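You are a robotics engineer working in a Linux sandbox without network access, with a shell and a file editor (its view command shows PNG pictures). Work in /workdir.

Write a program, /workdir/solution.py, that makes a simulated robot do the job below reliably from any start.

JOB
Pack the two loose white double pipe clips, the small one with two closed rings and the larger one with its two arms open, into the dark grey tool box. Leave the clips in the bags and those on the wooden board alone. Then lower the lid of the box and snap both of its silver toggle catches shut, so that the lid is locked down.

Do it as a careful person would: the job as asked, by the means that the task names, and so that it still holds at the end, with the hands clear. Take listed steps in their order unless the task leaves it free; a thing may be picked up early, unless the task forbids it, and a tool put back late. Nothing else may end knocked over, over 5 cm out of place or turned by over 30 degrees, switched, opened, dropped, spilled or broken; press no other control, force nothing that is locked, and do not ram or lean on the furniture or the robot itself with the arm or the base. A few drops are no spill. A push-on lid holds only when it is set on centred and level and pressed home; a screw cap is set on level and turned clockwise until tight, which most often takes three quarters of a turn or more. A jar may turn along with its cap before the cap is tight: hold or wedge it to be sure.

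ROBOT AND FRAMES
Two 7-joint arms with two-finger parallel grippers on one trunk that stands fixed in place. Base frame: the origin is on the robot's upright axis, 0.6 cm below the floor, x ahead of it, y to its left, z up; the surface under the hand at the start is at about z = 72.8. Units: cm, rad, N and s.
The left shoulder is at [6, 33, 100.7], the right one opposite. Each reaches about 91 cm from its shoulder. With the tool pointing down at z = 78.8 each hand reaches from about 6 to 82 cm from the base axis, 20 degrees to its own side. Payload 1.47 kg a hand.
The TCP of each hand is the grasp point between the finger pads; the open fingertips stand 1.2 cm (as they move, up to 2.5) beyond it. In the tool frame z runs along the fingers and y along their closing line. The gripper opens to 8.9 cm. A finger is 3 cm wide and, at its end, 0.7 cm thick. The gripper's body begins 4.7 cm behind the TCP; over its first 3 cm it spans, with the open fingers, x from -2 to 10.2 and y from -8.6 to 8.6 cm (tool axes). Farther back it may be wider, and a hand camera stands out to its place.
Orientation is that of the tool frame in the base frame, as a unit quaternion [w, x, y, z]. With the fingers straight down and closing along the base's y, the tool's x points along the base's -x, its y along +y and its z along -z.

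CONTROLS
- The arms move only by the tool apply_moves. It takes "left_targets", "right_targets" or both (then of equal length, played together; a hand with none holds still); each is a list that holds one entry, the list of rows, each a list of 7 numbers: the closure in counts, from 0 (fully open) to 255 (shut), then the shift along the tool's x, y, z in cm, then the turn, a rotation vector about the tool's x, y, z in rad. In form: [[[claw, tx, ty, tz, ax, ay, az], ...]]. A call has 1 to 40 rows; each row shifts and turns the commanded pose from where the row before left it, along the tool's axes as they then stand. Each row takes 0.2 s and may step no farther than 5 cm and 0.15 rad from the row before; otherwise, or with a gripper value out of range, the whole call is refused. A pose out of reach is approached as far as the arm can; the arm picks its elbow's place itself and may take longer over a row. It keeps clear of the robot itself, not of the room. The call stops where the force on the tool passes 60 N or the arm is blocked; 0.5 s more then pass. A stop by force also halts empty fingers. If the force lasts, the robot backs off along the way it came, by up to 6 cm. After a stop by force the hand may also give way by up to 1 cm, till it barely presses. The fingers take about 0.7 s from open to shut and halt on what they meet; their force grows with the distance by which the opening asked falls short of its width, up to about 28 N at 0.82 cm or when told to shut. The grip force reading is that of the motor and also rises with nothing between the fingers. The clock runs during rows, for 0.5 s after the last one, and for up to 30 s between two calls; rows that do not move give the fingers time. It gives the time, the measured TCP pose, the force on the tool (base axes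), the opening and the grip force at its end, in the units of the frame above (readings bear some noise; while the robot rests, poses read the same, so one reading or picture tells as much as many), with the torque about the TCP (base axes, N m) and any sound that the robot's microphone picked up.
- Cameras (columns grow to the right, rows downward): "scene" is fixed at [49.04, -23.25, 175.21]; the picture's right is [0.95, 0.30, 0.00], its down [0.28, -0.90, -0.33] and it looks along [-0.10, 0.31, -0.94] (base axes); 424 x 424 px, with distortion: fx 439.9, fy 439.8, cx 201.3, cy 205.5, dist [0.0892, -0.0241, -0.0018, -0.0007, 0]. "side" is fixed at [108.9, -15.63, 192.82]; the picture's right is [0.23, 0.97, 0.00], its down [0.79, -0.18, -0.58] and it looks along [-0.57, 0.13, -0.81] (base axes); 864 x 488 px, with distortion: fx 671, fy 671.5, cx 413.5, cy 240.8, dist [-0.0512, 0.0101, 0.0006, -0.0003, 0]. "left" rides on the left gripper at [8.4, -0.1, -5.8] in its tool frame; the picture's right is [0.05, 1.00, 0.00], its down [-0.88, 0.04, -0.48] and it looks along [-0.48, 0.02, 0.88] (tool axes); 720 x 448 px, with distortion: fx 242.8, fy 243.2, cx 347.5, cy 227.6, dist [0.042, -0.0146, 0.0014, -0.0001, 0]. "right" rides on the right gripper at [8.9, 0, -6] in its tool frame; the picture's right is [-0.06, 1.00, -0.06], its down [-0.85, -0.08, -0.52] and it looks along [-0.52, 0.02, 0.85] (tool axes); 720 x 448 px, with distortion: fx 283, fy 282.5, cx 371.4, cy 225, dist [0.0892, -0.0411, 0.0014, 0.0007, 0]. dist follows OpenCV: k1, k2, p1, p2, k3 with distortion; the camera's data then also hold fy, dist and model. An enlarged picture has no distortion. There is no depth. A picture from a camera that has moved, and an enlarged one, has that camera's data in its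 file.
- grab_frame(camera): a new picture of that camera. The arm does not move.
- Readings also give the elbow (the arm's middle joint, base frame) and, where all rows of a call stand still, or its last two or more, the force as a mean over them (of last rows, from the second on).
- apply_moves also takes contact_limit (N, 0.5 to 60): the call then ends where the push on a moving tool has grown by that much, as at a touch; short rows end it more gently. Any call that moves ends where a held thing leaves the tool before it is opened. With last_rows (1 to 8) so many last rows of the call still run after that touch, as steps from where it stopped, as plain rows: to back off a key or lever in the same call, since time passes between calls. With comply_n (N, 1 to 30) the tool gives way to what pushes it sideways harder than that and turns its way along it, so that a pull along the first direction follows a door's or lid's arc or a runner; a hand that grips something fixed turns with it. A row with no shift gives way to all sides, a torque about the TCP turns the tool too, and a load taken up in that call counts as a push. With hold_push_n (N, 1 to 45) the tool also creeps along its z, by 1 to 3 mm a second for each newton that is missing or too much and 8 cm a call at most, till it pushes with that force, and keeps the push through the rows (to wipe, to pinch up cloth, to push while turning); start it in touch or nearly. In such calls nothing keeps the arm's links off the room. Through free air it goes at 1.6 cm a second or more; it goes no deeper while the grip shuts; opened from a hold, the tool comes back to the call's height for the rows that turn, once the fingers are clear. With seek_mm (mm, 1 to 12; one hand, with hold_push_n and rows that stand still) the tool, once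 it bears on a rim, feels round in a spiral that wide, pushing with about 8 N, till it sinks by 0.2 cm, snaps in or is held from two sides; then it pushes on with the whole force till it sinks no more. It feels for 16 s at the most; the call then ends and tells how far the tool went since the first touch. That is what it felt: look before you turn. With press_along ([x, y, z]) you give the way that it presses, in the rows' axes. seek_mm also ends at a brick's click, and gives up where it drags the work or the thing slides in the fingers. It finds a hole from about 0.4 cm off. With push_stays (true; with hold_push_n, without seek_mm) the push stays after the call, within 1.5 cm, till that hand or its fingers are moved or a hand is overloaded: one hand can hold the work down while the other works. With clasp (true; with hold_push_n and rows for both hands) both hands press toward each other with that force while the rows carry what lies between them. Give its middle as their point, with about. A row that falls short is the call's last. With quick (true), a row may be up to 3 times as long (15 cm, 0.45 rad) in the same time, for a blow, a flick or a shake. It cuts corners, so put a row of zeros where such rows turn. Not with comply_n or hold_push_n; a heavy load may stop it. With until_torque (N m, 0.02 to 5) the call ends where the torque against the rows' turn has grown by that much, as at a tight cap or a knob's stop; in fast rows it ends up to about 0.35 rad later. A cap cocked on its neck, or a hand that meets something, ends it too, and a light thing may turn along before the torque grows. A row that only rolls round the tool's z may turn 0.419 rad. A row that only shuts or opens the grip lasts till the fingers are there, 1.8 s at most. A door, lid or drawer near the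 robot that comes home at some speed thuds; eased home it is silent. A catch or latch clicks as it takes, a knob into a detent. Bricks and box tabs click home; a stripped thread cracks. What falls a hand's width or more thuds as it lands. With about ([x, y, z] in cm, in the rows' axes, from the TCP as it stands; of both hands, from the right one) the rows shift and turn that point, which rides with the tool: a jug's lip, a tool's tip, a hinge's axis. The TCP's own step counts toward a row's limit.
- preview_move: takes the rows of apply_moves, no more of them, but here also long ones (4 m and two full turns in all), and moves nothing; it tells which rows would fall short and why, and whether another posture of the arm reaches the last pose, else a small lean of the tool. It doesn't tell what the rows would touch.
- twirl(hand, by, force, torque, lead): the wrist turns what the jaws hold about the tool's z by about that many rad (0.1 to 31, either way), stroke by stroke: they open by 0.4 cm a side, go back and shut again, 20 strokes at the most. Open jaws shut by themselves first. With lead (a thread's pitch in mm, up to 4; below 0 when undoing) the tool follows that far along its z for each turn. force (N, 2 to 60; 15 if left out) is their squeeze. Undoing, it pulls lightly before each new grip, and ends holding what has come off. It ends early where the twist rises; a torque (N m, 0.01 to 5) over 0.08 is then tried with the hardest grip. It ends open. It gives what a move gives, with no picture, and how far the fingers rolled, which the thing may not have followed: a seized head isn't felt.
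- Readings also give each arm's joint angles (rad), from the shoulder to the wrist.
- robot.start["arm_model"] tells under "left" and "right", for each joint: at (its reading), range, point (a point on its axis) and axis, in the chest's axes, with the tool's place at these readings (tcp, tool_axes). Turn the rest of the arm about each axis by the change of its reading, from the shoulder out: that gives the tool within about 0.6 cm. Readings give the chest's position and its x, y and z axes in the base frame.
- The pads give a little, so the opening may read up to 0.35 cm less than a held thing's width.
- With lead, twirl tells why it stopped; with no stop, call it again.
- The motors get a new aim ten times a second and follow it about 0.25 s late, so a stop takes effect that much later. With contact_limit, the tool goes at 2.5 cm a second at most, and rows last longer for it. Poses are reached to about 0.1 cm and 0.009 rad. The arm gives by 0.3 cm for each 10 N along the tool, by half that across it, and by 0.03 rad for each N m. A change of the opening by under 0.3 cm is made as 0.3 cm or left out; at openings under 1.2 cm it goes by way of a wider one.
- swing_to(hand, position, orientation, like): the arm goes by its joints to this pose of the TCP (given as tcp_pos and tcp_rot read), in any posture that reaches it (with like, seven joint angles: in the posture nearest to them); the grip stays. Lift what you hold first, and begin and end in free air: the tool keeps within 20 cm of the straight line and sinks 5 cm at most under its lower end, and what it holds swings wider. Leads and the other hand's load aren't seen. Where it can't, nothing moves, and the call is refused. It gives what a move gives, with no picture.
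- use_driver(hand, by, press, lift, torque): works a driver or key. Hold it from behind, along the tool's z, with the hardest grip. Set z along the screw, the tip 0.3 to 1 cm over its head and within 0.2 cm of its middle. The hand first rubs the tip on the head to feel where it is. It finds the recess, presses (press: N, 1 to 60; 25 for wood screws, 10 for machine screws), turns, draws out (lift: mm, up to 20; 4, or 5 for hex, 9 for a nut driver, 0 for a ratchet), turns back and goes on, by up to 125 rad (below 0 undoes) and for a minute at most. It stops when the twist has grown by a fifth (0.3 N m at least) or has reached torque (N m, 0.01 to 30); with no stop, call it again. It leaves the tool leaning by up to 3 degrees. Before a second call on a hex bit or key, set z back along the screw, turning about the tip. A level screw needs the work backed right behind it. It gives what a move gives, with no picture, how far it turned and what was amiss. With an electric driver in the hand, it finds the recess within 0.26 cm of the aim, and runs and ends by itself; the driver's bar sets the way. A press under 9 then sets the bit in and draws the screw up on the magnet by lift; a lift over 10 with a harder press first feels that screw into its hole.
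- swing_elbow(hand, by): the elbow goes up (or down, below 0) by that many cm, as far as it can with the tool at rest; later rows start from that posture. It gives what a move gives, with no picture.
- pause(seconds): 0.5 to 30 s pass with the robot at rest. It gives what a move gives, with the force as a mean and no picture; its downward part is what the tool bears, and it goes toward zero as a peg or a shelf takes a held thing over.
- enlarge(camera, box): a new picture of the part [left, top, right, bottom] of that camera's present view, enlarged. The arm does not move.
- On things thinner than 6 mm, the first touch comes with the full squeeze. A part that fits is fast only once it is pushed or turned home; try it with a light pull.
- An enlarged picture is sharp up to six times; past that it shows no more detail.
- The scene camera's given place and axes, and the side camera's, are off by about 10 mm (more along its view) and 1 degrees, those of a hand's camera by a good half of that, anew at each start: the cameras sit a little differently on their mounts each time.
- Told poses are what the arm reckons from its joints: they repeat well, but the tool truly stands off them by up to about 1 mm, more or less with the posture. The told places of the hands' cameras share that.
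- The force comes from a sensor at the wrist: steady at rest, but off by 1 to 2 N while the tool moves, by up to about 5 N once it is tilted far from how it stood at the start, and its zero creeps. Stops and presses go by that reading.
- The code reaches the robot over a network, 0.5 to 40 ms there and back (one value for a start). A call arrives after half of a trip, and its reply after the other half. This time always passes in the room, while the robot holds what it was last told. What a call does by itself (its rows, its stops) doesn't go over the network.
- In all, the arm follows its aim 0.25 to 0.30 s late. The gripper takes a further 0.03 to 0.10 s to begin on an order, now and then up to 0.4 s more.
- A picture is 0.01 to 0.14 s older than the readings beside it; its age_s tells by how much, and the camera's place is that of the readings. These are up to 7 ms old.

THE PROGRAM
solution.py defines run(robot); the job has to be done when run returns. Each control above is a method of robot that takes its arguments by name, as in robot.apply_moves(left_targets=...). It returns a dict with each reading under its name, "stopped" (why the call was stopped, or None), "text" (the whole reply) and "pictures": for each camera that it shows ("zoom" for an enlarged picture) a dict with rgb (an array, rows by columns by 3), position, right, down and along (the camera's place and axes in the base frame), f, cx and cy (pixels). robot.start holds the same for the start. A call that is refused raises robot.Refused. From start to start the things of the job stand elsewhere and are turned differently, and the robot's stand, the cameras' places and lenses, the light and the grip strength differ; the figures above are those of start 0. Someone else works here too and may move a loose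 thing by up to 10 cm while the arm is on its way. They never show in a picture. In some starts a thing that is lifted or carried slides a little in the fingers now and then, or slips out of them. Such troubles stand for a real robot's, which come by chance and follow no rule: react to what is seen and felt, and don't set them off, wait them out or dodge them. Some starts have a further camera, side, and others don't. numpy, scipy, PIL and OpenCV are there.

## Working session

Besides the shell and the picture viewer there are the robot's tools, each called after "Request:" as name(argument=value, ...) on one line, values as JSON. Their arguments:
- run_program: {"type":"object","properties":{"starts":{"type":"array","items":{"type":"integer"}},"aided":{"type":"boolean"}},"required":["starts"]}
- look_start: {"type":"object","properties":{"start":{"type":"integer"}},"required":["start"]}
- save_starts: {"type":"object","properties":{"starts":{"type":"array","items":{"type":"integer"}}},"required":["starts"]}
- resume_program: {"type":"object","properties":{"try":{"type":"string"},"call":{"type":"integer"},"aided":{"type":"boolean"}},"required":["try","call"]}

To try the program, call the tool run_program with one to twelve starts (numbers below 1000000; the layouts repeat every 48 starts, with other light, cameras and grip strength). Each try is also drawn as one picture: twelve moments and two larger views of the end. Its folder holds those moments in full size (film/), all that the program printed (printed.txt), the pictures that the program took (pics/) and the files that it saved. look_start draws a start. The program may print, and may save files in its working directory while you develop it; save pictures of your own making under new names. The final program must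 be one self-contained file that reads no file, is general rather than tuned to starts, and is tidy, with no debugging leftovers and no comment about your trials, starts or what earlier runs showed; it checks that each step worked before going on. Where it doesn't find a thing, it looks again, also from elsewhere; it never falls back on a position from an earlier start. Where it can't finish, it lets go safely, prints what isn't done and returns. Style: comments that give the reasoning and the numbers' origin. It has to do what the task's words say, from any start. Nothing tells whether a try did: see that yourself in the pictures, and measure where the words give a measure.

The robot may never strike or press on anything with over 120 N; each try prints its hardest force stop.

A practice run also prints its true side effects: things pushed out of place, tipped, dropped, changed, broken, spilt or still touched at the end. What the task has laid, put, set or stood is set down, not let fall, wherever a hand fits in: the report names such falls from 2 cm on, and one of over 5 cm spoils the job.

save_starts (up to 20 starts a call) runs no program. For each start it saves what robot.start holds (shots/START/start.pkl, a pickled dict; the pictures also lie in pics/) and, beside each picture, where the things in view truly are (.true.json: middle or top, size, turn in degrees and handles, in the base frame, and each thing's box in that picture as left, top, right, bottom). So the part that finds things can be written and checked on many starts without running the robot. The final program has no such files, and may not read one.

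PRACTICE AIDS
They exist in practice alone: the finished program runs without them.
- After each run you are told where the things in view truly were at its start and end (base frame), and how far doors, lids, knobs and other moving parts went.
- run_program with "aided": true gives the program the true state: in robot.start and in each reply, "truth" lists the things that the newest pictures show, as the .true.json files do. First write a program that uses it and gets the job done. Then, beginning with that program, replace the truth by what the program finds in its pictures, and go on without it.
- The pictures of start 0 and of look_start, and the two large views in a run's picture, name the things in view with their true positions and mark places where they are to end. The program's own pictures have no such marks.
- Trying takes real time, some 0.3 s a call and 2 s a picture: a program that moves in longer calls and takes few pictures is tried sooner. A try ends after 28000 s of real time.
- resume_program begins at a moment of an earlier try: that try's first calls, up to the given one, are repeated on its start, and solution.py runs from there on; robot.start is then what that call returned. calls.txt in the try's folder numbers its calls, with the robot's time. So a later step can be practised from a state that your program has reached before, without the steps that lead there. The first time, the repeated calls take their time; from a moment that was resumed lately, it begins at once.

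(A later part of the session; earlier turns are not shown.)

```bash
cd /workdir && ls && ls src dev runs && wc -l src/*.py && cat src/10_motion.py
```

```text
dev
pics
runs
shots
solution.py
src
start0
dev:
build.py
cal.pkl
data.py
e_cal.py
e_clip.py
e_fit.py
e_hull.py
e_off.py
e_plan.py
e_rim.py
e_shape.py
fake.py
kin.py
lib0.py
mont.py
ov.py
summ.py
t_collect.py
w_log.py
why.py

runs:
003_start0
004_start0
006_start0
006_start30
006_start7
007_start0
007_start5
008_start10
008_start5
009_start0
009_start1
009_start21
009_start25
009_start27
009_start3
009_start34
009_start35
009_start4
009_start6
009_start7
009_start82
010_start0
010_start35
010_start5

src:
10_motion.py
20_camera.py
30_box.py
40_clips.py
50_holds.py
60_job.py
  394 src/10_motion.py
  125 src/20_camera.py
  210 src/30_box.py
  104 src/40_clips.py
  186 src/50_holds.py
  405 src/60_job.py
 1424 total
import itertools

import cv2
import numpy as np
from scipy.optimize import least_squares

UP = np.array([0.0, 0.0, 1.0])


class Setback(Exception):
    """A step did not work out; the caller may look again and retry."""


# --------------------------------------------------------------------------- geometry
# A pose is (position, rotation matrix with the tool's axes as columns).
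# A block is (middle, axes as columns, half sizes). A ball is a row [x, y, z, radius].

def unit(v):
    return np.asarray(v, float) / np.linalg.norm(v)


def heading(angle):
    return np.array([np.cos(angle), np.sin(angle), 0.0])


def bearing(v):
    return np.arctan2(v[1], v[0])


def turn(vector):
    return cv2.Rodrigues(np.asarray(vector, float))[0]


def turn_vector(matrix):
    return cv2.Rodrigues(np.ascontiguousarray(matrix))[0].ravel()


def frame(z, x):
    """Tool axes with the fingers along z and the camera's side as near to x as can be."""
    z = unit(z)
    x = unit(x - np.dot(x, z) * z)
    return np.column_stack([x, np.cross(z, x), z])


def shifted(pose, by):
    return pose[0] + by, pose[1]


def backed(pose, distance):
    return shifted(pose, -distance * pose[1][:, 2])


def line(*poses, step=4.0):
    """Poses along straight legs, one per row and without the first; a row may go 5 cm and 0.15 rad."""
    path = []
    for (p0, R0), (p1, R1) in zip(poses, poses[1:]):
        vector = turn_vector(R0.T @ R1)
        rows = int(max(np.linalg.norm(p1 - p0) / step, np.linalg.norm(vector) / 0.14)) + 1
        path += [(p0 + (p1 - p0) * t, R0 @ turn(vector * t)) for t in np.arange(1, rows + 1) / rows]
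    return path


def block(origin, axes, *spans):
    """The block that covers a (from, to) span along each of the axes, counted from the origin."""
    spans = np.array(spans, float)
    return origin + axes @ spans.mean(axis=1), axes, np.abs(spans[:, 1] - spans[:, 0]) / 2


def gap_to_blocks(balls, blocks):
    if not blocks:
        return np.inf
    middles, axes, halves = (np.array(part) for part in zip(*blocks))
    out = np.abs((balls[None, :, :3] - middles[:, None]) @ axes) - halves[:, None]
    distance = np.linalg.norm(np.maximum(out, 0), axis=2) + np.minimum(out.max(axis=2), 0)
    return (distance - balls[:, 3]).min()


def gap_between(balls, others):
    distance = np.linalg.norm(balls[:, None, :3] - others[None, :, :3], axis=2)
    return (distance - balls[:, 3:] - others[:, 3]).min()


# --------------------------------------------------------------------------- the robot's shape
FULL_OPENING = 8.9
WRIST_TO_TCP = 24.7     # along the tool's z, from the arm model
WRIST_REACH = 73.0      # from the shoulder, likewise
# The plate that carries both arms, and the mast between them, measured in the side camera's picture.
TRUNK = [block(np.zeros(3), np.eye(3), (-14, 17), (-46, 46), (60, 75)),
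         block(np.zeros(3), np.eye(3), (-14, -7), (-3, 3), (60, 220))]


def fingertip(opening):
    """How far the fingertips stand beyond the TCP: they swing forward as the linkage shuts."""
    return float(np.interp(opening, [2.2, 4.4, 6.7, FULL_OPENING], [2.5, 2.35, 1.95, 1.2]))


def hand_balls(pose, opening):
    """The fingers and the rest of the hand as two sets of balls, measured from pictures of its profile."""
    tip, pad = fingertip(opening), opening / 2
    knuckle = np.interp(opening, [0, FULL_OPENING], [4.6, 7.9])
    knuckle_z = -np.interp(opening, [0, 4.4, FULL_OPENING], [3.9, 4.8, 6.7])
    fingers, body = [], [(0, 0, -16.5, 4.2), (9.4, 0, -7.2, 2.3), (5.8, 0, -10, 1.0)]
    for side in (-1, 1):
        fingers += [(x, side * (pad + 0.35), tip - 0.4, 0.4) for x in (-1.15, 0, 1.15)]
        fingers += [(x, side * (pad + 0.6), tip - back, 0.6) for x in (-0.95, 0.95) for back in (1.9, 3.2)]
        body += [(x, side * (pad + 1.0), tip - 4.7, 0.9) for x in (-0.7, 0.7)]
        body += [(0, side * knuckle, knuckle_z, 0.9),
                 (0, side * (pad + 1 + knuckle) / 2, (tip - 4.7 + knuckle_z) / 2, 1.0)]
        body += [(x, side * y, -5.8, 1.4) for x in (-1.3, 1.3) for y in (1.3, 3.9)]
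        body += [(x, side * 2.8, -8.5, 2.4) for x in (-0.7, 0.7)]
        body += [(0, side * 1.5, -12, 3.6), (0, side * 4.2, -16.5, 1.2)]
        body += [(-4.3, side * 0.6, z, 1.5) for z in (-9.3, -10.9)]
    parts = np.array(fingers, float), np.array(body, float)
    for balls in parts:
        balls[:, :3] = balls[:, :3] @ pose[1].T + pose[0]
    return parts


class Chain:
    """Kinematics of one arm, from robot.start["arm_model"]."""

    def __init__(self, start, hand):
        model = start["arm_model"][hand]
        axes, origin = np.array(start["chest axes"], float), np.array(start["chest position"], float)
        self.zero = np.array(model["at"])
        self.points = np.array(model["point"]) @ axes + origin
        self.axes = np.array([unit(axis) for axis in np.array(model["axis"]) @ axes])
        self.tool = np.array(model["tcp"]) @ axes + origin, turn(turn_vector((np.array(model["tool_axes"]) @ axes).T))
        self.shoulder = self.points[0]
        # Plans stay 0.1 rad inside each range. The elbow also keeps off full stretch (0.4 rad by the
        # model), and neither it nor the wrist folds so far that the arm would meet itself.
        low, high = np.array(model["range"]).T
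        self.low = np.maximum(low + 0.1, [-9, -1.7, -9, 0.6, -9, -9, -9])
        self.high = np.minimum(high - 0.1, [9, 1.7, 9, 2.85, 9, 2.5, 9])

    def forward(self, q):
        """The tool's pose, and a point and the axis of each joint."""
        R, t = np.eye(3), np.zeros(3)
        points, axes = np.empty((7, 3)), np.empty((7, 3))
        for i, change in enumerate(q - self.zero):
            points[i], axes[i] = R @ self.points[i] + t, R @ self.axes[i]
            R = R @ turn(self.axes[i] * change)
            t = points[i] - R @ self.points[i]
        return (R @ self.tool[0] + t, R @ self.tool[1]), points, axes

    def track(self, q, pose, free=1.0, rounds=12):
        """The joints after the least motion from q to the pose, as the controller does it; None if out of reach."""
        for _ in range(rounds):
            (p, R), points, axes = self.forward(q)
            error = np.r_[(pose[0] - p) / 30, turn_vector(pose[1] @ R.T)]    # 30 cm weigh as much as 1 rad
            if np.linalg.norm(error) < 2e-3:
                return q
            J = np.vstack([np.cross(axes, p - points).T / 30, axes.T]) * free
            change = J.T @ np.linalg.solve(J @ J.T + 5e-4 * np.eye(6), error)
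            q = q + change * min(1.0, 0.3 / np.abs(change).max())
        return None

    def folded(self, angle):
        """A posture with the hand high up and drawn in, pointing down, at this bearing from the shoulder."""
        return np.array([angle * np.sign(self.axes[0, 2]), -0.7, 0, 1.55, 0, 2.0, 0])

    def elbow_up(self, pose):
        """The posture for a pose with the elbow straight above the arm (joint 3 at zero), or None."""
        p, R = pose
        wrist = p - WRIST_TO_TCP * R[:, 2] - self.shoulder
        if np.linalg.norm(wrist) > WRIST_REACH:
            return None
        q = self.folded(bearing(wrist)) + [0, 0.7, 0, 0.2, 0, -0.8, 0]
        p0, R0 = self.forward(q)[0]
        # Tilt and roll are blended in apart, so that the last joint takes the short way from its middle.
        tilt = np.cross(R0[:, 2], R[:, 2])
        tilt *= np.arccos(np.clip(R0[:, 2] @ R[:, 2], -1, 1)) / max(np.linalg.norm(tilt), 1e-9)
        roll = turn_vector((turn(tilt) @ R0).T @ R)
        for t in (0.25, 0.5, 0.75, 1.0):
            q = self.track(q, (p0 + (p - p0) * t, turn(tilt * t) @ R0 @ turn(roll * t)),
                           free=np.array([1, 1, 0, 1, 1, 1, 1]), rounds=20)
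            if q is None:
                return None
        q[6] = (q[6] + np.pi) % (2 * np.pi) - np.pi
        return q if self.slack(q) > 0 else None

    def slack(self, q):
        return min((q - self.low).min(), (self.high - q).min())

    def balls(self, q):
        """Column with upper arm, and forearm with wrist. The links bulge sideways at elbow and wrist."""
        (p, R), points, axes = self.forward(q)
        shoulder, elbow, wrist = points[1], points[3], points[5]
        along = axes[4] * np.sign(axes[4] @ (wrist - elbow))
        upper = [[*(shoulder - UP * drop), 7.0] for drop in (10, 20)]
        upper += [[*(shoulder + (elbow - shoulder) * t), 8.5] for t in (0, 0.33, 0.67, 1)]
        fore = [[*(wrist - along * back), 5.5] for back in (18, 24, 30)]
        fore += [[*(wrist - along * back + axes[5] * side), 4.8] for back in (0, 6, 12) for side in (-4, 4)]
        fore += [[*(p - R[:, 2] * back), 4.8] for back in (21, 25.5)]
        return np.array(upper), np.array(fore)


class Leg:
    """A stretch of a planned move: its poses, the opening meanwhile, and what to keep how far off."""

    def __init__(self, path, opening, blocks, margin, touched=()):
        self.path, self.opening, self.margin = path, opening, margin
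        self.blocks = list(blocks)
        self.touched = list(touched)    # blocks that the fingers, but nothing else, may touch


class Arm:
    """Moves one arm, and plans its moves beforehand, because the controller does not keep off the room."""

    def __init__(self, robot, hand, readings):
        self.robot, self.hand = robot, hand
        self.readings = readings    # shared by both arms, as each call reports on both
        self.chain = Chain(robot.start, hand)
        self.pose = self.measured    # the commanded pose, from which the rows count
        self.asked = FULL_OPENING
        self.other = None
        self.heard = ""

    @property
    def measured(self):
        w, *v = self.readings[self.hand + "_tcp_rot"]
        sine = max(np.linalg.norm(v), 1e-9)
        return (np.array(self.readings[self.hand + "_tcp_pos"], float),
                turn(np.array(v) / sine * 2 * np.arctan2(sine, w)))

    @property
    def joints(self):
        return np.array(self.readings[self.hand + "_joint angles"], float)

    @property
    def opening(self):
        return self.readings[self.hand + "_opening"]

    @property
    def force(self):
        return np.array(self.readings[self.hand + "_force"], float)

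    def balls(self):
        return np.vstack([*self.chain.balls(self.joints), *hand_balls(self.measured, self.opening)])

    # ---- moving

    def follow(self, path, openings=None, **options):
        """Play the poses, one per row. Returns why the move was stopped, or None."""
        if openings is None:
            openings = [self.asked] * len(path)
        rows = []
        for (p0, R0), (p1, R1), opening in zip([self.pose] + path, path, openings):
            counts = int(round(255 * np.clip(1 - opening / FULL_OPENING, 0, 1)))
            rows.append([counts, *(R0.T @ (p1 - p0)).tolist(), *turn_vector(R0.T @ R1).tolist()])
        stopped = None
        while rows and not stopped:
            reply = self.robot.apply_moves(**{self.hand + "_targets": [rows[:40]]}, **options)
            self.readings.update(reply)
            self.heard += str(reply.get("heard") or "")
            stopped, rows = reply["stopped"], rows[40:]
        self.asked = openings[-1]
        # After a stop, a press or a shortfall the controller no longer aims at the path's end.
        self.pose = self.measured if stopped or not self.is_at(path[-1], 0.3) else path[-1]
        return stopped

    def is_at(self, pose, within):
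        """Whether the hand is within so many cm of the pose; a turn counts by its effect 12 cm away."""
        p, R = self.measured
        return max(np.linalg.norm(p - pose[0]), 12 * np.linalg.norm(turn_vector(R.T @ pose[1]))) < within

    def move(self, path, openings=None, **options):
        """Follow a path that has to be free, and check that the hand got to its end."""
        stopped = self.follow(path, openings, **options)
        if stopped or not self.is_at(path[-1], 0.9):
            raise Setback(f"the {self.hand} hand did not get to its aim ({stopped or 'it fell short'})")

    def grip(self, opening):
        self.follow([self.pose], [opening])
        return self.opening

    def feel(self, pose, way, careful, slow, limit=4.0):
        """Go along the way through the pose until a touch. Returns how far short of it that came, or None.

        The last cm (careful) are watched for a touch, and those around the pose (slow) are crept, as a stop
        acts 0.25 s late. The limit in N lies above the 2 N by which the reading is off while moving.
        """
        first, second, last = (shifted(pose, way * distance) for distance in (-careful, -slow, min(slow, 1.5)))
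        if (first[0] - self.pose[0]) @ way > 0.5 and self.follow(line(self.pose, first, step=2.5)):
            return None
        if not self.follow(line(self.pose, second, step=0.5) + line(second, last, step=0.12), contact_limit=limit):
            return None
        return (pose[0] - self.measured[0]) @ way

    def bear_down(self, force):
        """Press along the fingers, and keep that up until this hand is moved again."""
        self.follow([self.pose] * 3, hold_push_n=force, push_stays=True)
        self.pose = self.measured

    def raise_elbow(self, blocks):
        """Least-motion tracking lets the elbow wander sideways; bring it back up where there is room."""
        best = self.chain.elbow_up(self.pose)
        if best is None:
            return
        sag = self.chain.forward(best)[1][3, 2] - self.chain.forward(self.joints)[1][3, 2]
        postures = [self.joints + (best - self.joints) * t for t in (0.33, 0.67, 1)]
        if sag > 1.5 and all(gap_to_blocks(np.vstack(self.chain.balls(q)), blocks) > 1 for q in postures):
            try:
                self.readings.update(self.robot.swing_elbow(hand=self.hand, by=float(min(sag, 20))))
            except self.robot.Refused:
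                pass    # the plans start from the measured posture either way

    # ---- planning

    def room(self, q, pose, leg, others):
        """The least gap in cm between this arm and anything that it must not touch."""
        upper, fore = self.chain.balls(q)
        fingers, body = hand_balls(pose, leg.opening)
        outer = np.vstack([fore, body, fingers])
        # The controller holds some distance of its own from the robot's parts, taken as 2 cm.
        own = min(gap_between(np.vstack([upper, outer]), others), gap_between(np.vstack([body, fingers]), upper),
                  gap_to_blocks(outer, TRUNK)) - 2
        return min(gap_to_blocks(np.vstack([upper[3:], fore, body]), leg.blocks + leg.touched),
                   gap_to_blocks(fingers, leg.blocks), own + leg.margin)

    def rehearse(self, q, legs, others, allowed=np.inf):
        """Play the legs on the model. Gives the last posture, or None if they cannot be done.

        A move that begins in a tight place may keep the gap that it has there (allowed) until it is out.
        """
        for leg in legs:
            for pose in leg.path:
                before, q = q, self.chain.track(q, pose)
                # A joint that leaps within one row means a singular posture.
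                if q is None or np.abs(q - before).max() > 0.5:
                    return None
                room, slack = self.room(q, pose, leg, others), self.chain.slack(q)
                if room < min(leg.margin, allowed) or slack < min(0, self.chain.slack(before)):
                    return None
                allowed = max(allowed, room - 0.2)
        return q

    def ways(self, goal):
        """Paths from here to the goal: direct ones, ones over the top, and ones by way of a drawn-in arm."""
        def swing(q0, q1):
            count = int(np.abs(q1 - q0).max() / 0.02) + 2
            return [self.chain.forward(q0 + (q1 - q0) * t)[0] for t in np.linspace(0, 1, count)]

        def thinned(poses):
            kept = [poses[0]]
            for pose, after in zip(poses[1:], poses[2:]):
                if len(line(kept[-1], after)) > 1:
                    kept.append(pose)
            return line(self.pose, *kept[1:], goal)

        top = max(self.pose[0][2], goal[0][2])
        ends = []
        for height in (None, top, top + 8, top + 16, top + 26):
            first, last = (pose if height is None else shifted(pose, UP * (height - pose[0][2]))
                           for pose in (self.pose, goal))
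            q0, q1 = self.chain.track(self.joints, first, rounds=30), self.chain.elbow_up(last)
            if q0 is not None and q1 is not None:
                ends.append((line(self.pose, first), q0, q1, line(last, goal)))
                turning = swing(q0, q1)
                straight = [(p, R) for p, (_, R) in zip(np.linspace(first[0], last[0], len(turning)), turning)]
                for middle in (straight, turning):
                    yield thinned([self.pose] + ends[-1][0] + middle + ends[-1][3])
        for (rise, q0, _, _), (_, _, q1, sink) in itertools.product(ends[::2], repeat=2):
            outward = np.sign(self.chain.shoulder[1])
            for angle in (0.0, 0.6 * outward, -0.6 * outward):
                via = self.chain.folded(angle)
                yield thinned([self.pose] + rise + swing(q0, via) + swing(via, q1) + sink)

    def route(self, goal, blocks, then=()):
        """A path to the goal that keeps 1.5 cm off the blocks and leaves a posture fit for the legs after it."""
        arrival, others = Leg([goal], self.opening, blocks, 1.5), self.other.balls()
        if not self.can_do(goal, [arrival, *then], others):
            return None
        allowed = self.room(self.joints, self.pose, arrival, others) - 0.2
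        for path in self.ways(goal):
            arrived = self.rehearse(self.joints, [Leg(path, self.opening, blocks, 1.5)], others, allowed)
            if arrived is not None and self.rehearse(arrived, then, others) is not None:
                return path
        return None

    def can_do(self, begin, legs, others=None):
        """Whether the legs can be done when begun elbow up; by default, with the other arm out of the way."""
        if others is None:
            others = self.other.balls()[:3]    # its fixed column
        q = self.chain.elbow_up(begin)
        return q is not None and self.rehearse(q, legs, others) is not None

    def swept(self, begin, leg):
        """The balls that arm and hand fill along a leg which they can do."""
        q, balls = self.chain.elbow_up(begin), []
        for pose in [begin] + leg.path:
            q = self.chain.track(q, pose)
            balls.append(np.vstack([*self.chain.balls(q), *hand_balls(pose, leg.opening)]))
        return np.vstack(balls[::6] + balls[-1:])
```

```bash
cd /workdir && cat src/20_camera.py src/30_box.py
```

```text
# --------------------------------------------------------------------------- cameras

class Camera:
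    """A hand's camera: its told place on the tool, and the error of that place as far as it is known."""

    def __init__(self, picture, pose):
        p, R = pose
        self.offset = R.T @ (np.array(picture["position"]) - p)
        self.axes = R.T @ np.column_stack([picture["right"], picture["down"], picture["along"]])
        self.f, self.centre = picture["f"], np.array([picture["cx"], picture["cy"]])
        self.size = np.array(picture["rgb"].shape[1::-1])
        # The fingers fill the bottom of the picture, so the free view's middle lies above the picture's.
        self.sight = frame(self.axes[:, 2] - 0.15 * self.axes[:, 1], np.array([1.0, 0.0, 0.0]))
        self.error = np.zeros(6)    # a shift and a turn, in the camera's axes


class View:
    """An enlarged (hence undistorted) picture of a hand's camera."""

    def __init__(self, picture, camera, hidden_by=()):
        self.rgb, self.camera = np.ascontiguousarray(picture["rgb"]), camera
        self.f, self.centre = picture["f"], np.array([picture["cx"], picture["cy"]])
        self.told = (np.array(picture["position"], float),
                     np.column_stack([picture["right"], picture["down"], picture["along"]]))
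        self.place(camera.error)
        # The robot's own parts, as balls, are masked out.
        self.free = np.ones(self.rgb.shape[:2], np.uint8)
        for ball in hidden_by:
            depth = (ball[:3] - self.eye) @ self.axes[:, 2]
            if depth > ball[3] + 0.5:
                radius = self.f * (ball[3] + 0.3) * np.linalg.norm(ball[:3] - self.eye) / depth ** 2
                cv2.circle(self.free, self.project(ball[:3]).astype(int).tolist(), int(radius), 0, -1)

    def place(self, error):
        eye, axes = self.told
        self.eye, self.axes = eye + axes @ error[:3], axes @ turn(error[3:])

    def project(self, points):
        local = (points - self.eye) @ self.axes
        return np.clip(self.centre + self.f * local[..., :2] / np.maximum(local[..., 2:], 1e-3), -3e4, 3e4)

    def sample(self, image, pixels):
        """The image's values at a two-dimensional array of pixels; zero outside."""
        return cv2.remap(image, pixels.astype(np.float32), None, cv2.INTER_LINEAR)

    def colours(self, points):
        """The colours at a grid of points, and which of them are in sight."""
        pixels = self.project(points)
        return self.sample(self.rgb, pixels), self.sample(self.free * 255, pixels) == 255


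def level_grid(xs, ys, z, cell):
    """Points on a level plane; rows run along y and columns along x."""
    x, y = np.meshgrid(np.arange(*xs, cell), np.arange(*ys, cell))
    return np.dstack([x, y, np.full(x.shape, z)])


def landmarks(view):
    """Distinct spots, as directions in the camera's axes with their descriptors.

    They are taken from the picture as it would look straight down, where the table's grain is alike in all views.
    """
    cell = 1 / 300    # about one pixel of the unenlarged camera
    rays = level_grid((-1, 1), (-1.5, 1.5), -1.0, cell)
    rgb, seen = view.colours(view.eye + rays)
    grey = cv2.createCLAHE(2.5, (8, 8)).apply(cv2.cvtColor(rgb, cv2.COLOR_RGB2GRAY))
    sift = cv2.SIFT_create(2500, contrastThreshold=0.012, enable_precise_upscale=True)
    spots = {spot.pt: spot.size for spot in sift.detect(grey, cv2.erode(seen.astype(np.uint8), np.ones((11, 11))))}
    spots, descriptors = sift.compute(grey, [cv2.KeyPoint(x, y, size, 0) for (x, y), size in spots.items()])
    if len(spots) < 2:
        return np.zeros((2, 3)), np.zeros((2, 128), np.float32)
    return (rays[0, 0] + np.array([(*spot.pt, 0) for spot in spots]) * cell) @ view.axes, descriptors


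def calibrate(views, touched=None):
    """Correct the cameras' places until the rays to matching spots meet. Returns the table's height, or None."""
    cameras = list(dict.fromkeys(view.camera for view in views))
    spots = [landmarks(view) for view in views]
    pairs, rays = [], []
    for i, j in itertools.combinations(range(len(views)), 2):
        if np.linalg.norm(views[i].eye - views[j].eye) > 8:    # a shorter base tells too little depth
            for best, second in cv2.BFMatcher().knnMatch(spots[i][1], spots[j][1], k=2):
                if best.distance < 0.75 * second.distance:
                    pairs.append((i, j))
                    rays.append((unit(spots[i][0][best.queryIdx]), unit(spots[j][0][best.trainIdx])))
    if len(pairs) < 100:
        return None
    pairs, rays = np.array(pairs), np.array(rays)

    def meet(errors):
        """For each pair of rays: by how many mrad they miss each other, and the height where they pass."""
        for view in views:
            view.place(errors.reshape(-1, 6)[cameras.index(view.camera)])
        eyes = np.array([view.eye for view in views])[pairs]
        ways = np.einsum("nkij,nkj->nki", np.array([view.axes for view in views])[pairs], rays)
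        base, normal = eyes[:, 1] - eyes[:, 0], np.cross(ways[:, 0], ways[:, 1])
        planes = np.cross(base[:, None], ways)
        miss = 1e3 * np.sum(base * normal, axis=1) / np.sqrt(np.sum(planes ** 2, axis=(1, 2)))
        distance = np.sum(planes[:, 1] * normal, axis=1) / np.sum(normal ** 2, axis=1)
        return miss, eyes[:, 0, 2] + distance * ways[:, 0, 2]

    def misfit(errors):
        miss, heights = meet(errors)
        # The cameras' error along their view shows only weakly in the pictures; a touched height settles it.
        off_level = 0 if on_table is None or touched is None else heights[on_table].mean() - touched
        return np.r_[miss / np.sqrt(1 + np.abs(miss) / (limit / 4)), 2 * errors / spread, 300 * off_level]

    spread = np.tile([0.5, 0.5, 0.7, 0.01, 0.01, 0.01], len(cameras))    # the stated error of the cameras' places
    errors, on_table = np.concatenate([camera.error for camera in cameras]), None
    for limit in (50, 10, 3, 3):    # false matches are weeded out as the fit tightens; a pixel is about 3 mrad
        miss, heights = meet(errors)
        good = np.abs(miss) < limit
        pairs, rays = pairs[good], rays[good]
        if limit < 10:
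            # The table is the level at which most spots lie, within the arms' working range.
            near = np.abs(heights[good, None] - np.arange(50, 105, 0.1)) < 0.3
            on_table = near[:, near.sum(axis=0).argmax()]
            if on_table.sum() < 30:
                return None
        errors = least_squares(misfit, errors, x_scale=spread).x
    for camera, error in zip(cameras, errors.reshape(-1, 6)):
        camera.error = error
    return float(np.median(meet(errors)[1][on_table]))


# --------------------------------------------------------------------------- the tool box
LID_OPEN = np.radians(105)    # the lid's and the levers' end stops, from pictures of the box
LEVER_OPEN = np.radians(80)
BOX_LIKELY, BOX_CERTAIN = 0.55, 0.7    # shares of the model's edges that show: a true fit has about 0.85


class Box:
    """The box's shape. Its proportions were measured in close pictures; length and height vary apart.

    Its axes: along (the length), back (toward the hinge) and up. The lid's: lengthwise, out (from the hinge
    to its front edge) and top (out of its outer face). A side is +1 or -1, along the length.
    """

    def __init__(self, values, table):
        self.values, self.table = np.array(values, float), table
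        x, y, yaw, self.length, self.height, self.lid = self.values
        self.foot = np.array([x, y, table])
        self.back, self.along = heading(yaw), heading(yaw - np.pi / 2)
        self.axes = np.column_stack([self.along, self.back, UP])
        self.half_width, self.lid_width, self.lid_height = 0.26 * self.length, 0.525 * self.length, 0.435 * self.height
        self.hinge = self.at(0, 0.265 * self.length, self.height)
        self.floor = table + 0.42
        self.lever_length, self.lever_width = 0.41 * self.height, 0.085 * self.length

    def at(self, along, back, up):
        return self.foot + self.axes @ (along, back, up)

    def with_lid(self, angle):
        return Box([*self.values[:5], angle], self.table)

    @property
    def lid_axes(self):
        cos, sin = np.cos(self.lid), np.sin(self.lid)
        return np.column_stack([-self.along, UP * sin - self.back * cos, UP * cos + self.back * sin])

    def pivot(self, side):
        return self.at(side * 0.28 * self.length, -0.266 * self.length, 0.792 * self.height)

    def lever(self, angle):
        """The direction of a catch's lever, which stands upright when shut."""
        return UP * np.cos(angle) - self.back * np.sin(angle)

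    def body_block(self):
        half = self.length / 2
        return block(self.foot, self.axes, (-half, half), (-self.half_width, self.half_width), (0, self.height - 0.1))

    def lid_block(self):
        half = self.length / 2
        return block(self.hinge, self.lid_axes, (-half, half), (0.01 * half, self.lid_width), (0, self.lid_height))

    def lid_blocks(self):
        """The lid with its carrying handle, and the lip and the two keepers on its front."""
        length, origin, axes = self.length, self.hinge, self.lid_axes
        front = (self.lid_width, 0.545 * length), (-0.11 * self.height, 0.2 * self.height)
        return [self.lid_block(), block(origin, axes, (-0.33 * length, 0.33 * length), *front),
                block(origin, axes, (-0.21 * length, 0.21 * length), (0.23 * length, 0.3 * length),
                      (self.lid_height, self.lid_height + 3.5))]

    def lever_block(self, side):
        """All the room that a catch's lever may take, wherever it stands."""
        half, reach = self.lever_width / 2, self.lever_length + 0.2
        return block(self.pivot(side), self.axes, (-half, half), (-reach, 0), (-0.3, reach))

    def blocks(self, hollow=False):
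        body = [self.body_block()]
        if hollow:
            long, wide, high = np.array([-1, 1]) * self.length / 2, np.array([-1, 1]) * self.half_width, (0, self.height)
            body = [block(self.foot, self.axes, (end, end * 0.97), wide, high) for end in long]
            body += [block(self.foot, self.axes, long, (side, side * 0.94), high) for side in wide]
        return body + self.lid_blocks() + [self.lever_block(-1), self.lever_block(1)]

    def covers(self, point):
        along, back, _ = (point - self.foot) @ self.axes
        return abs(along) < self.length / 2 and abs(back) < self.half_width

    def edges(self):
        """Pieces of the straight edges of body and lid, as pairs of points.

        In pictures the rims show 0.7 % of the length inside the outline, the rounded bottom and top 1.2 %.
        """
        pieces, marks = [], (np.linspace(-0.88, 0.88, 7), np.linspace(-0.78, 0.78, 4))
        for (middle, axes, half), rim in ((self.body_block(), 1), (self.lid_block(), -1)):
            for level, side in itertools.product((-1, 1), repeat=2):
                inset = self.length * np.array((0.007, 0.007, 0) if level == rim else (0.012, 0.012, 0.005))
                ends = [[(t, side, level) for t in pair] for pair in zip(marks[0], marks[0][1:])]
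                ends += [[(side, t, level) for t in pair] for pair in zip(marks[1], marks[1][1:])]
                pieces.append(middle + np.array(ends) * (half - inset) @ axes.T)
        return np.vstack(pieces)


def hidden(points, eye, blocks, inset=0.3):
    """Which points lie behind one of the blocks (made smaller by the inset), as seen from the eye."""
    behind = np.zeros(points.shape[:-1], bool)
    for middle, axes, half in blocks:
        start, way = (eye - middle) @ axes, (points - eye) @ axes + 1e-9
        bounds = np.stack([(inset - half - start) / way, (half - inset - start) / way])
        enter, leave = bounds.min(axis=0).max(axis=-1), bounds.max(axis=0).min(axis=-1)
        behind |= (enter < leave) & (enter < 1) & (leave > 0)
    return behind


def rim_candidates(views, table):
    """Places where the open box may stand: rectangles at rim height that are dark inside on all four sides."""
    cell, found = 0.5, []
    for height in (11.0, 12.7, 14.4):
        grid = level_grid((-15, 125), (-60, 80), table + height, cell)
        total, count = np.full(grid.shape[:2], 0.1 * np.log(100)), np.full(grid.shape[:2], 0.1)
        for view in views:
            rgb, seen = view.colours(grid)
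            total += seen * np.log(np.clip(rgb.max(axis=2), 0, 110) + 15.0)
            count += seen
        size = len(grid)
        for degrees in range(0, 180, 3):
            spin = cv2.getRotationMatrix2D((size / 2, size / 2), degrees, 1)
            light, sighted = (cv2.warpAffine(part.astype(np.float32), spin, (size, size))
                              for part in (total / count, count > 0.6 * len(views)))
            for length in np.arange(32, 51, 2.0):
                spans, score = (0.52 * length / cell, length / cell), sighted
                for axis, band in ((1, (3, int(spans[1]))), (0, (int(spans[0]), 3))):
                    mean = cv2.blur(light, band)
                    step = np.roll(mean, -2, axis) - np.roll(mean, 2, axis)
                    for side in (-1, 1):
                        score = score * np.maximum(side * np.roll(step, -side * round(spans[1 - axis] / 2), axis), 0)
                row, column = np.unravel_index(score.argmax(), score.shape)
                x, y = grid[0, 0, :2] + cell * cv2.invertAffineTransform(spin) @ (column, row, 1)
                found.append((score.max(), x, y, np.radians(degrees), length, height))
    kept = []
    for _, *place in sorted(found, reverse=True):
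        if all(np.hypot(place[0] - other[0], place[1] - other[1]) > 4 for other in kept):
            kept.append(place)
    return kept[:3]


def edge_marks(box, view, reach):
    """Where the picture has the box's edges, sought within reach (cm) of where the model has them.

    Gives the numbers of the pieces in sight, their normals and places along these in pixels, and their contrast.
    """
    pieces = box.edges()
    ends = view.project(pieces)
    depth = (pieces.mean(axis=1) - view.eye) @ view.axes[:, 2]
    tangent = ends[:, 1] - ends[:, 0]
    seen = (view.sample(view.free, ends).all(axis=1) & (depth > 8) & (np.linalg.norm(tangent, axis=1) > 5)
            & ~hidden(pieces, view.eye, (box.body_block(), box.lid_block()), 0.015 * box.length).any(axis=1))
    if not seen.any():
        return np.zeros(0, int), np.zeros((0, 2)), np.zeros(0), np.zeros(0)
    ends, tangent, pixels_per_cm = ends[seen], tangent[seen], view.f / depth[seen]
    normal = tangent[:, ::-1] * (1, -1) / np.linalg.norm(tangent, axis=1, keepdims=True)
    offsets = np.arange(-reach - 0.3, reach + 0.31, 0.05)
    pixels = (ends[:, None, None, 0] + np.linspace(0, 1, 12)[:, None, None] * tangent[:, None, None]
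              + offsets[:, None] * (normal * pixels_per_cm[:, None])[:, None, None])
    profile = view.sample(view.rgb, pixels.reshape(-1, len(offsets), 2)).reshape(*pixels.shape[:3], 3).mean(axis=1)
    # The root evens out the contrast of dark and of bright edges.
    profile = cv2.GaussianBlur(np.sqrt(profile), (9, 1), 1.5)
    slope = np.linalg.norm(profile[:, 8:-4] - profile[:, 4:-8], axis=2)
    slope *= view.sample(view.free, pixels[:, 6, 12:]) * view.sample(view.free, pixels[:, 6, :-12])
    best = (slope * np.exp(-(offsets[6:-6] / reach) ** 2)).argmax(axis=1)
    places = np.sum(ends.mean(axis=1) * normal, axis=1) + offsets[6:-6][best] * pixels_per_cm
    return np.flatnonzero(seen), normal, places, slope[np.arange(len(best)), best]


def fit_box(box, views, leeway, reaches=(2.5, 1.6, 1.0, 0.6, 0.6)):
    """Draw the model's edges onto the pictures'; leeway says how far each value may be off.

    Returns the box and the share of its edges in sight that the pictures bear out.
    """
    first, leeway = box.values, np.array(leeway)

    def misses(steps):
        middles = Box(first + steps * leeway, box.table).edges().mean(axis=1)
        return np.concatenate([(np.sum(view.project(middles[numbers]) * normal, axis=1) - places)
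                               * ((middles[numbers] - view.eye) @ view.axes[:, 2]) / view.f
                               for view, (numbers, normal, places, _) in zip(views, marks)])

    steps = np.zeros(6)
    for reach in reaches:
        marks = [edge_marks(box, view, reach) for view in views]
        weight = np.clip(np.concatenate([mark[3] for mark in marks]) / 1.5, 0, 1)    # the wood's grain gives about 0.4
        if len(weight) < 8:
            return box, 0.0
        cap = reach / 3    # a mark that is farther off than this is likely another thing's edge
        steps = least_squares(lambda s: np.r_[weight * cap * np.arctan(misses(s) / cap), 0.05 * s], steps, max_nfev=8).x
        box = Box(first + steps * leeway, box.table)
    return box, float(np.mean(weight * (np.abs(misses(steps)) < 0.3)))


def find_open_box(views, table):
    """The best fit among the likely places, with the hinge on either long side and the lid more or less open."""
    fits = [fit_box(Box([x, y, yaw + flip, length + 1.5, height, lid], table), views, (2, 2, 0.1, 3, 2, 0.1))
            for x, y, yaw, length, height in rim_candidates(views, table)
            for flip in (0, np.pi) for lid in LID_OPEN - np.radians([0, 12, 24, 36])]
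    return max(fits, key=lambda fit: fit[1])


def refit_box(box, views, search):
    """Fit a box of known size anew: where it was, and with search also at other lid angles and up to 12 cm away."""
    def best(changes):
        return max((fit_box(Box(box.values + change, box.table), views, (2, 2, 0.1, 0.01, 0.01, 0.15))
                    for change in changes), key=lambda fit: fit[1])

    fit = best([np.zeros(6)])
    angles = [(0, 0, 0, 0, 0, lid - box.lid) for lid in np.linspace(0, LID_OPEN, 11)]
    places = [(x, y, yaw, 0, 0, 0) for x in range(-12, 13, 4) for y in range(-12, 13, 4) for yaw in (-0.25, 0, 0.25)
              if np.hypot(x, y) < 13]
    for changes in (angles, places):
        if search and fit[1] < BOX_CERTAIN:
            fit = max(fit, best(changes), key=lambda fit: fit[1])
    return fit
```

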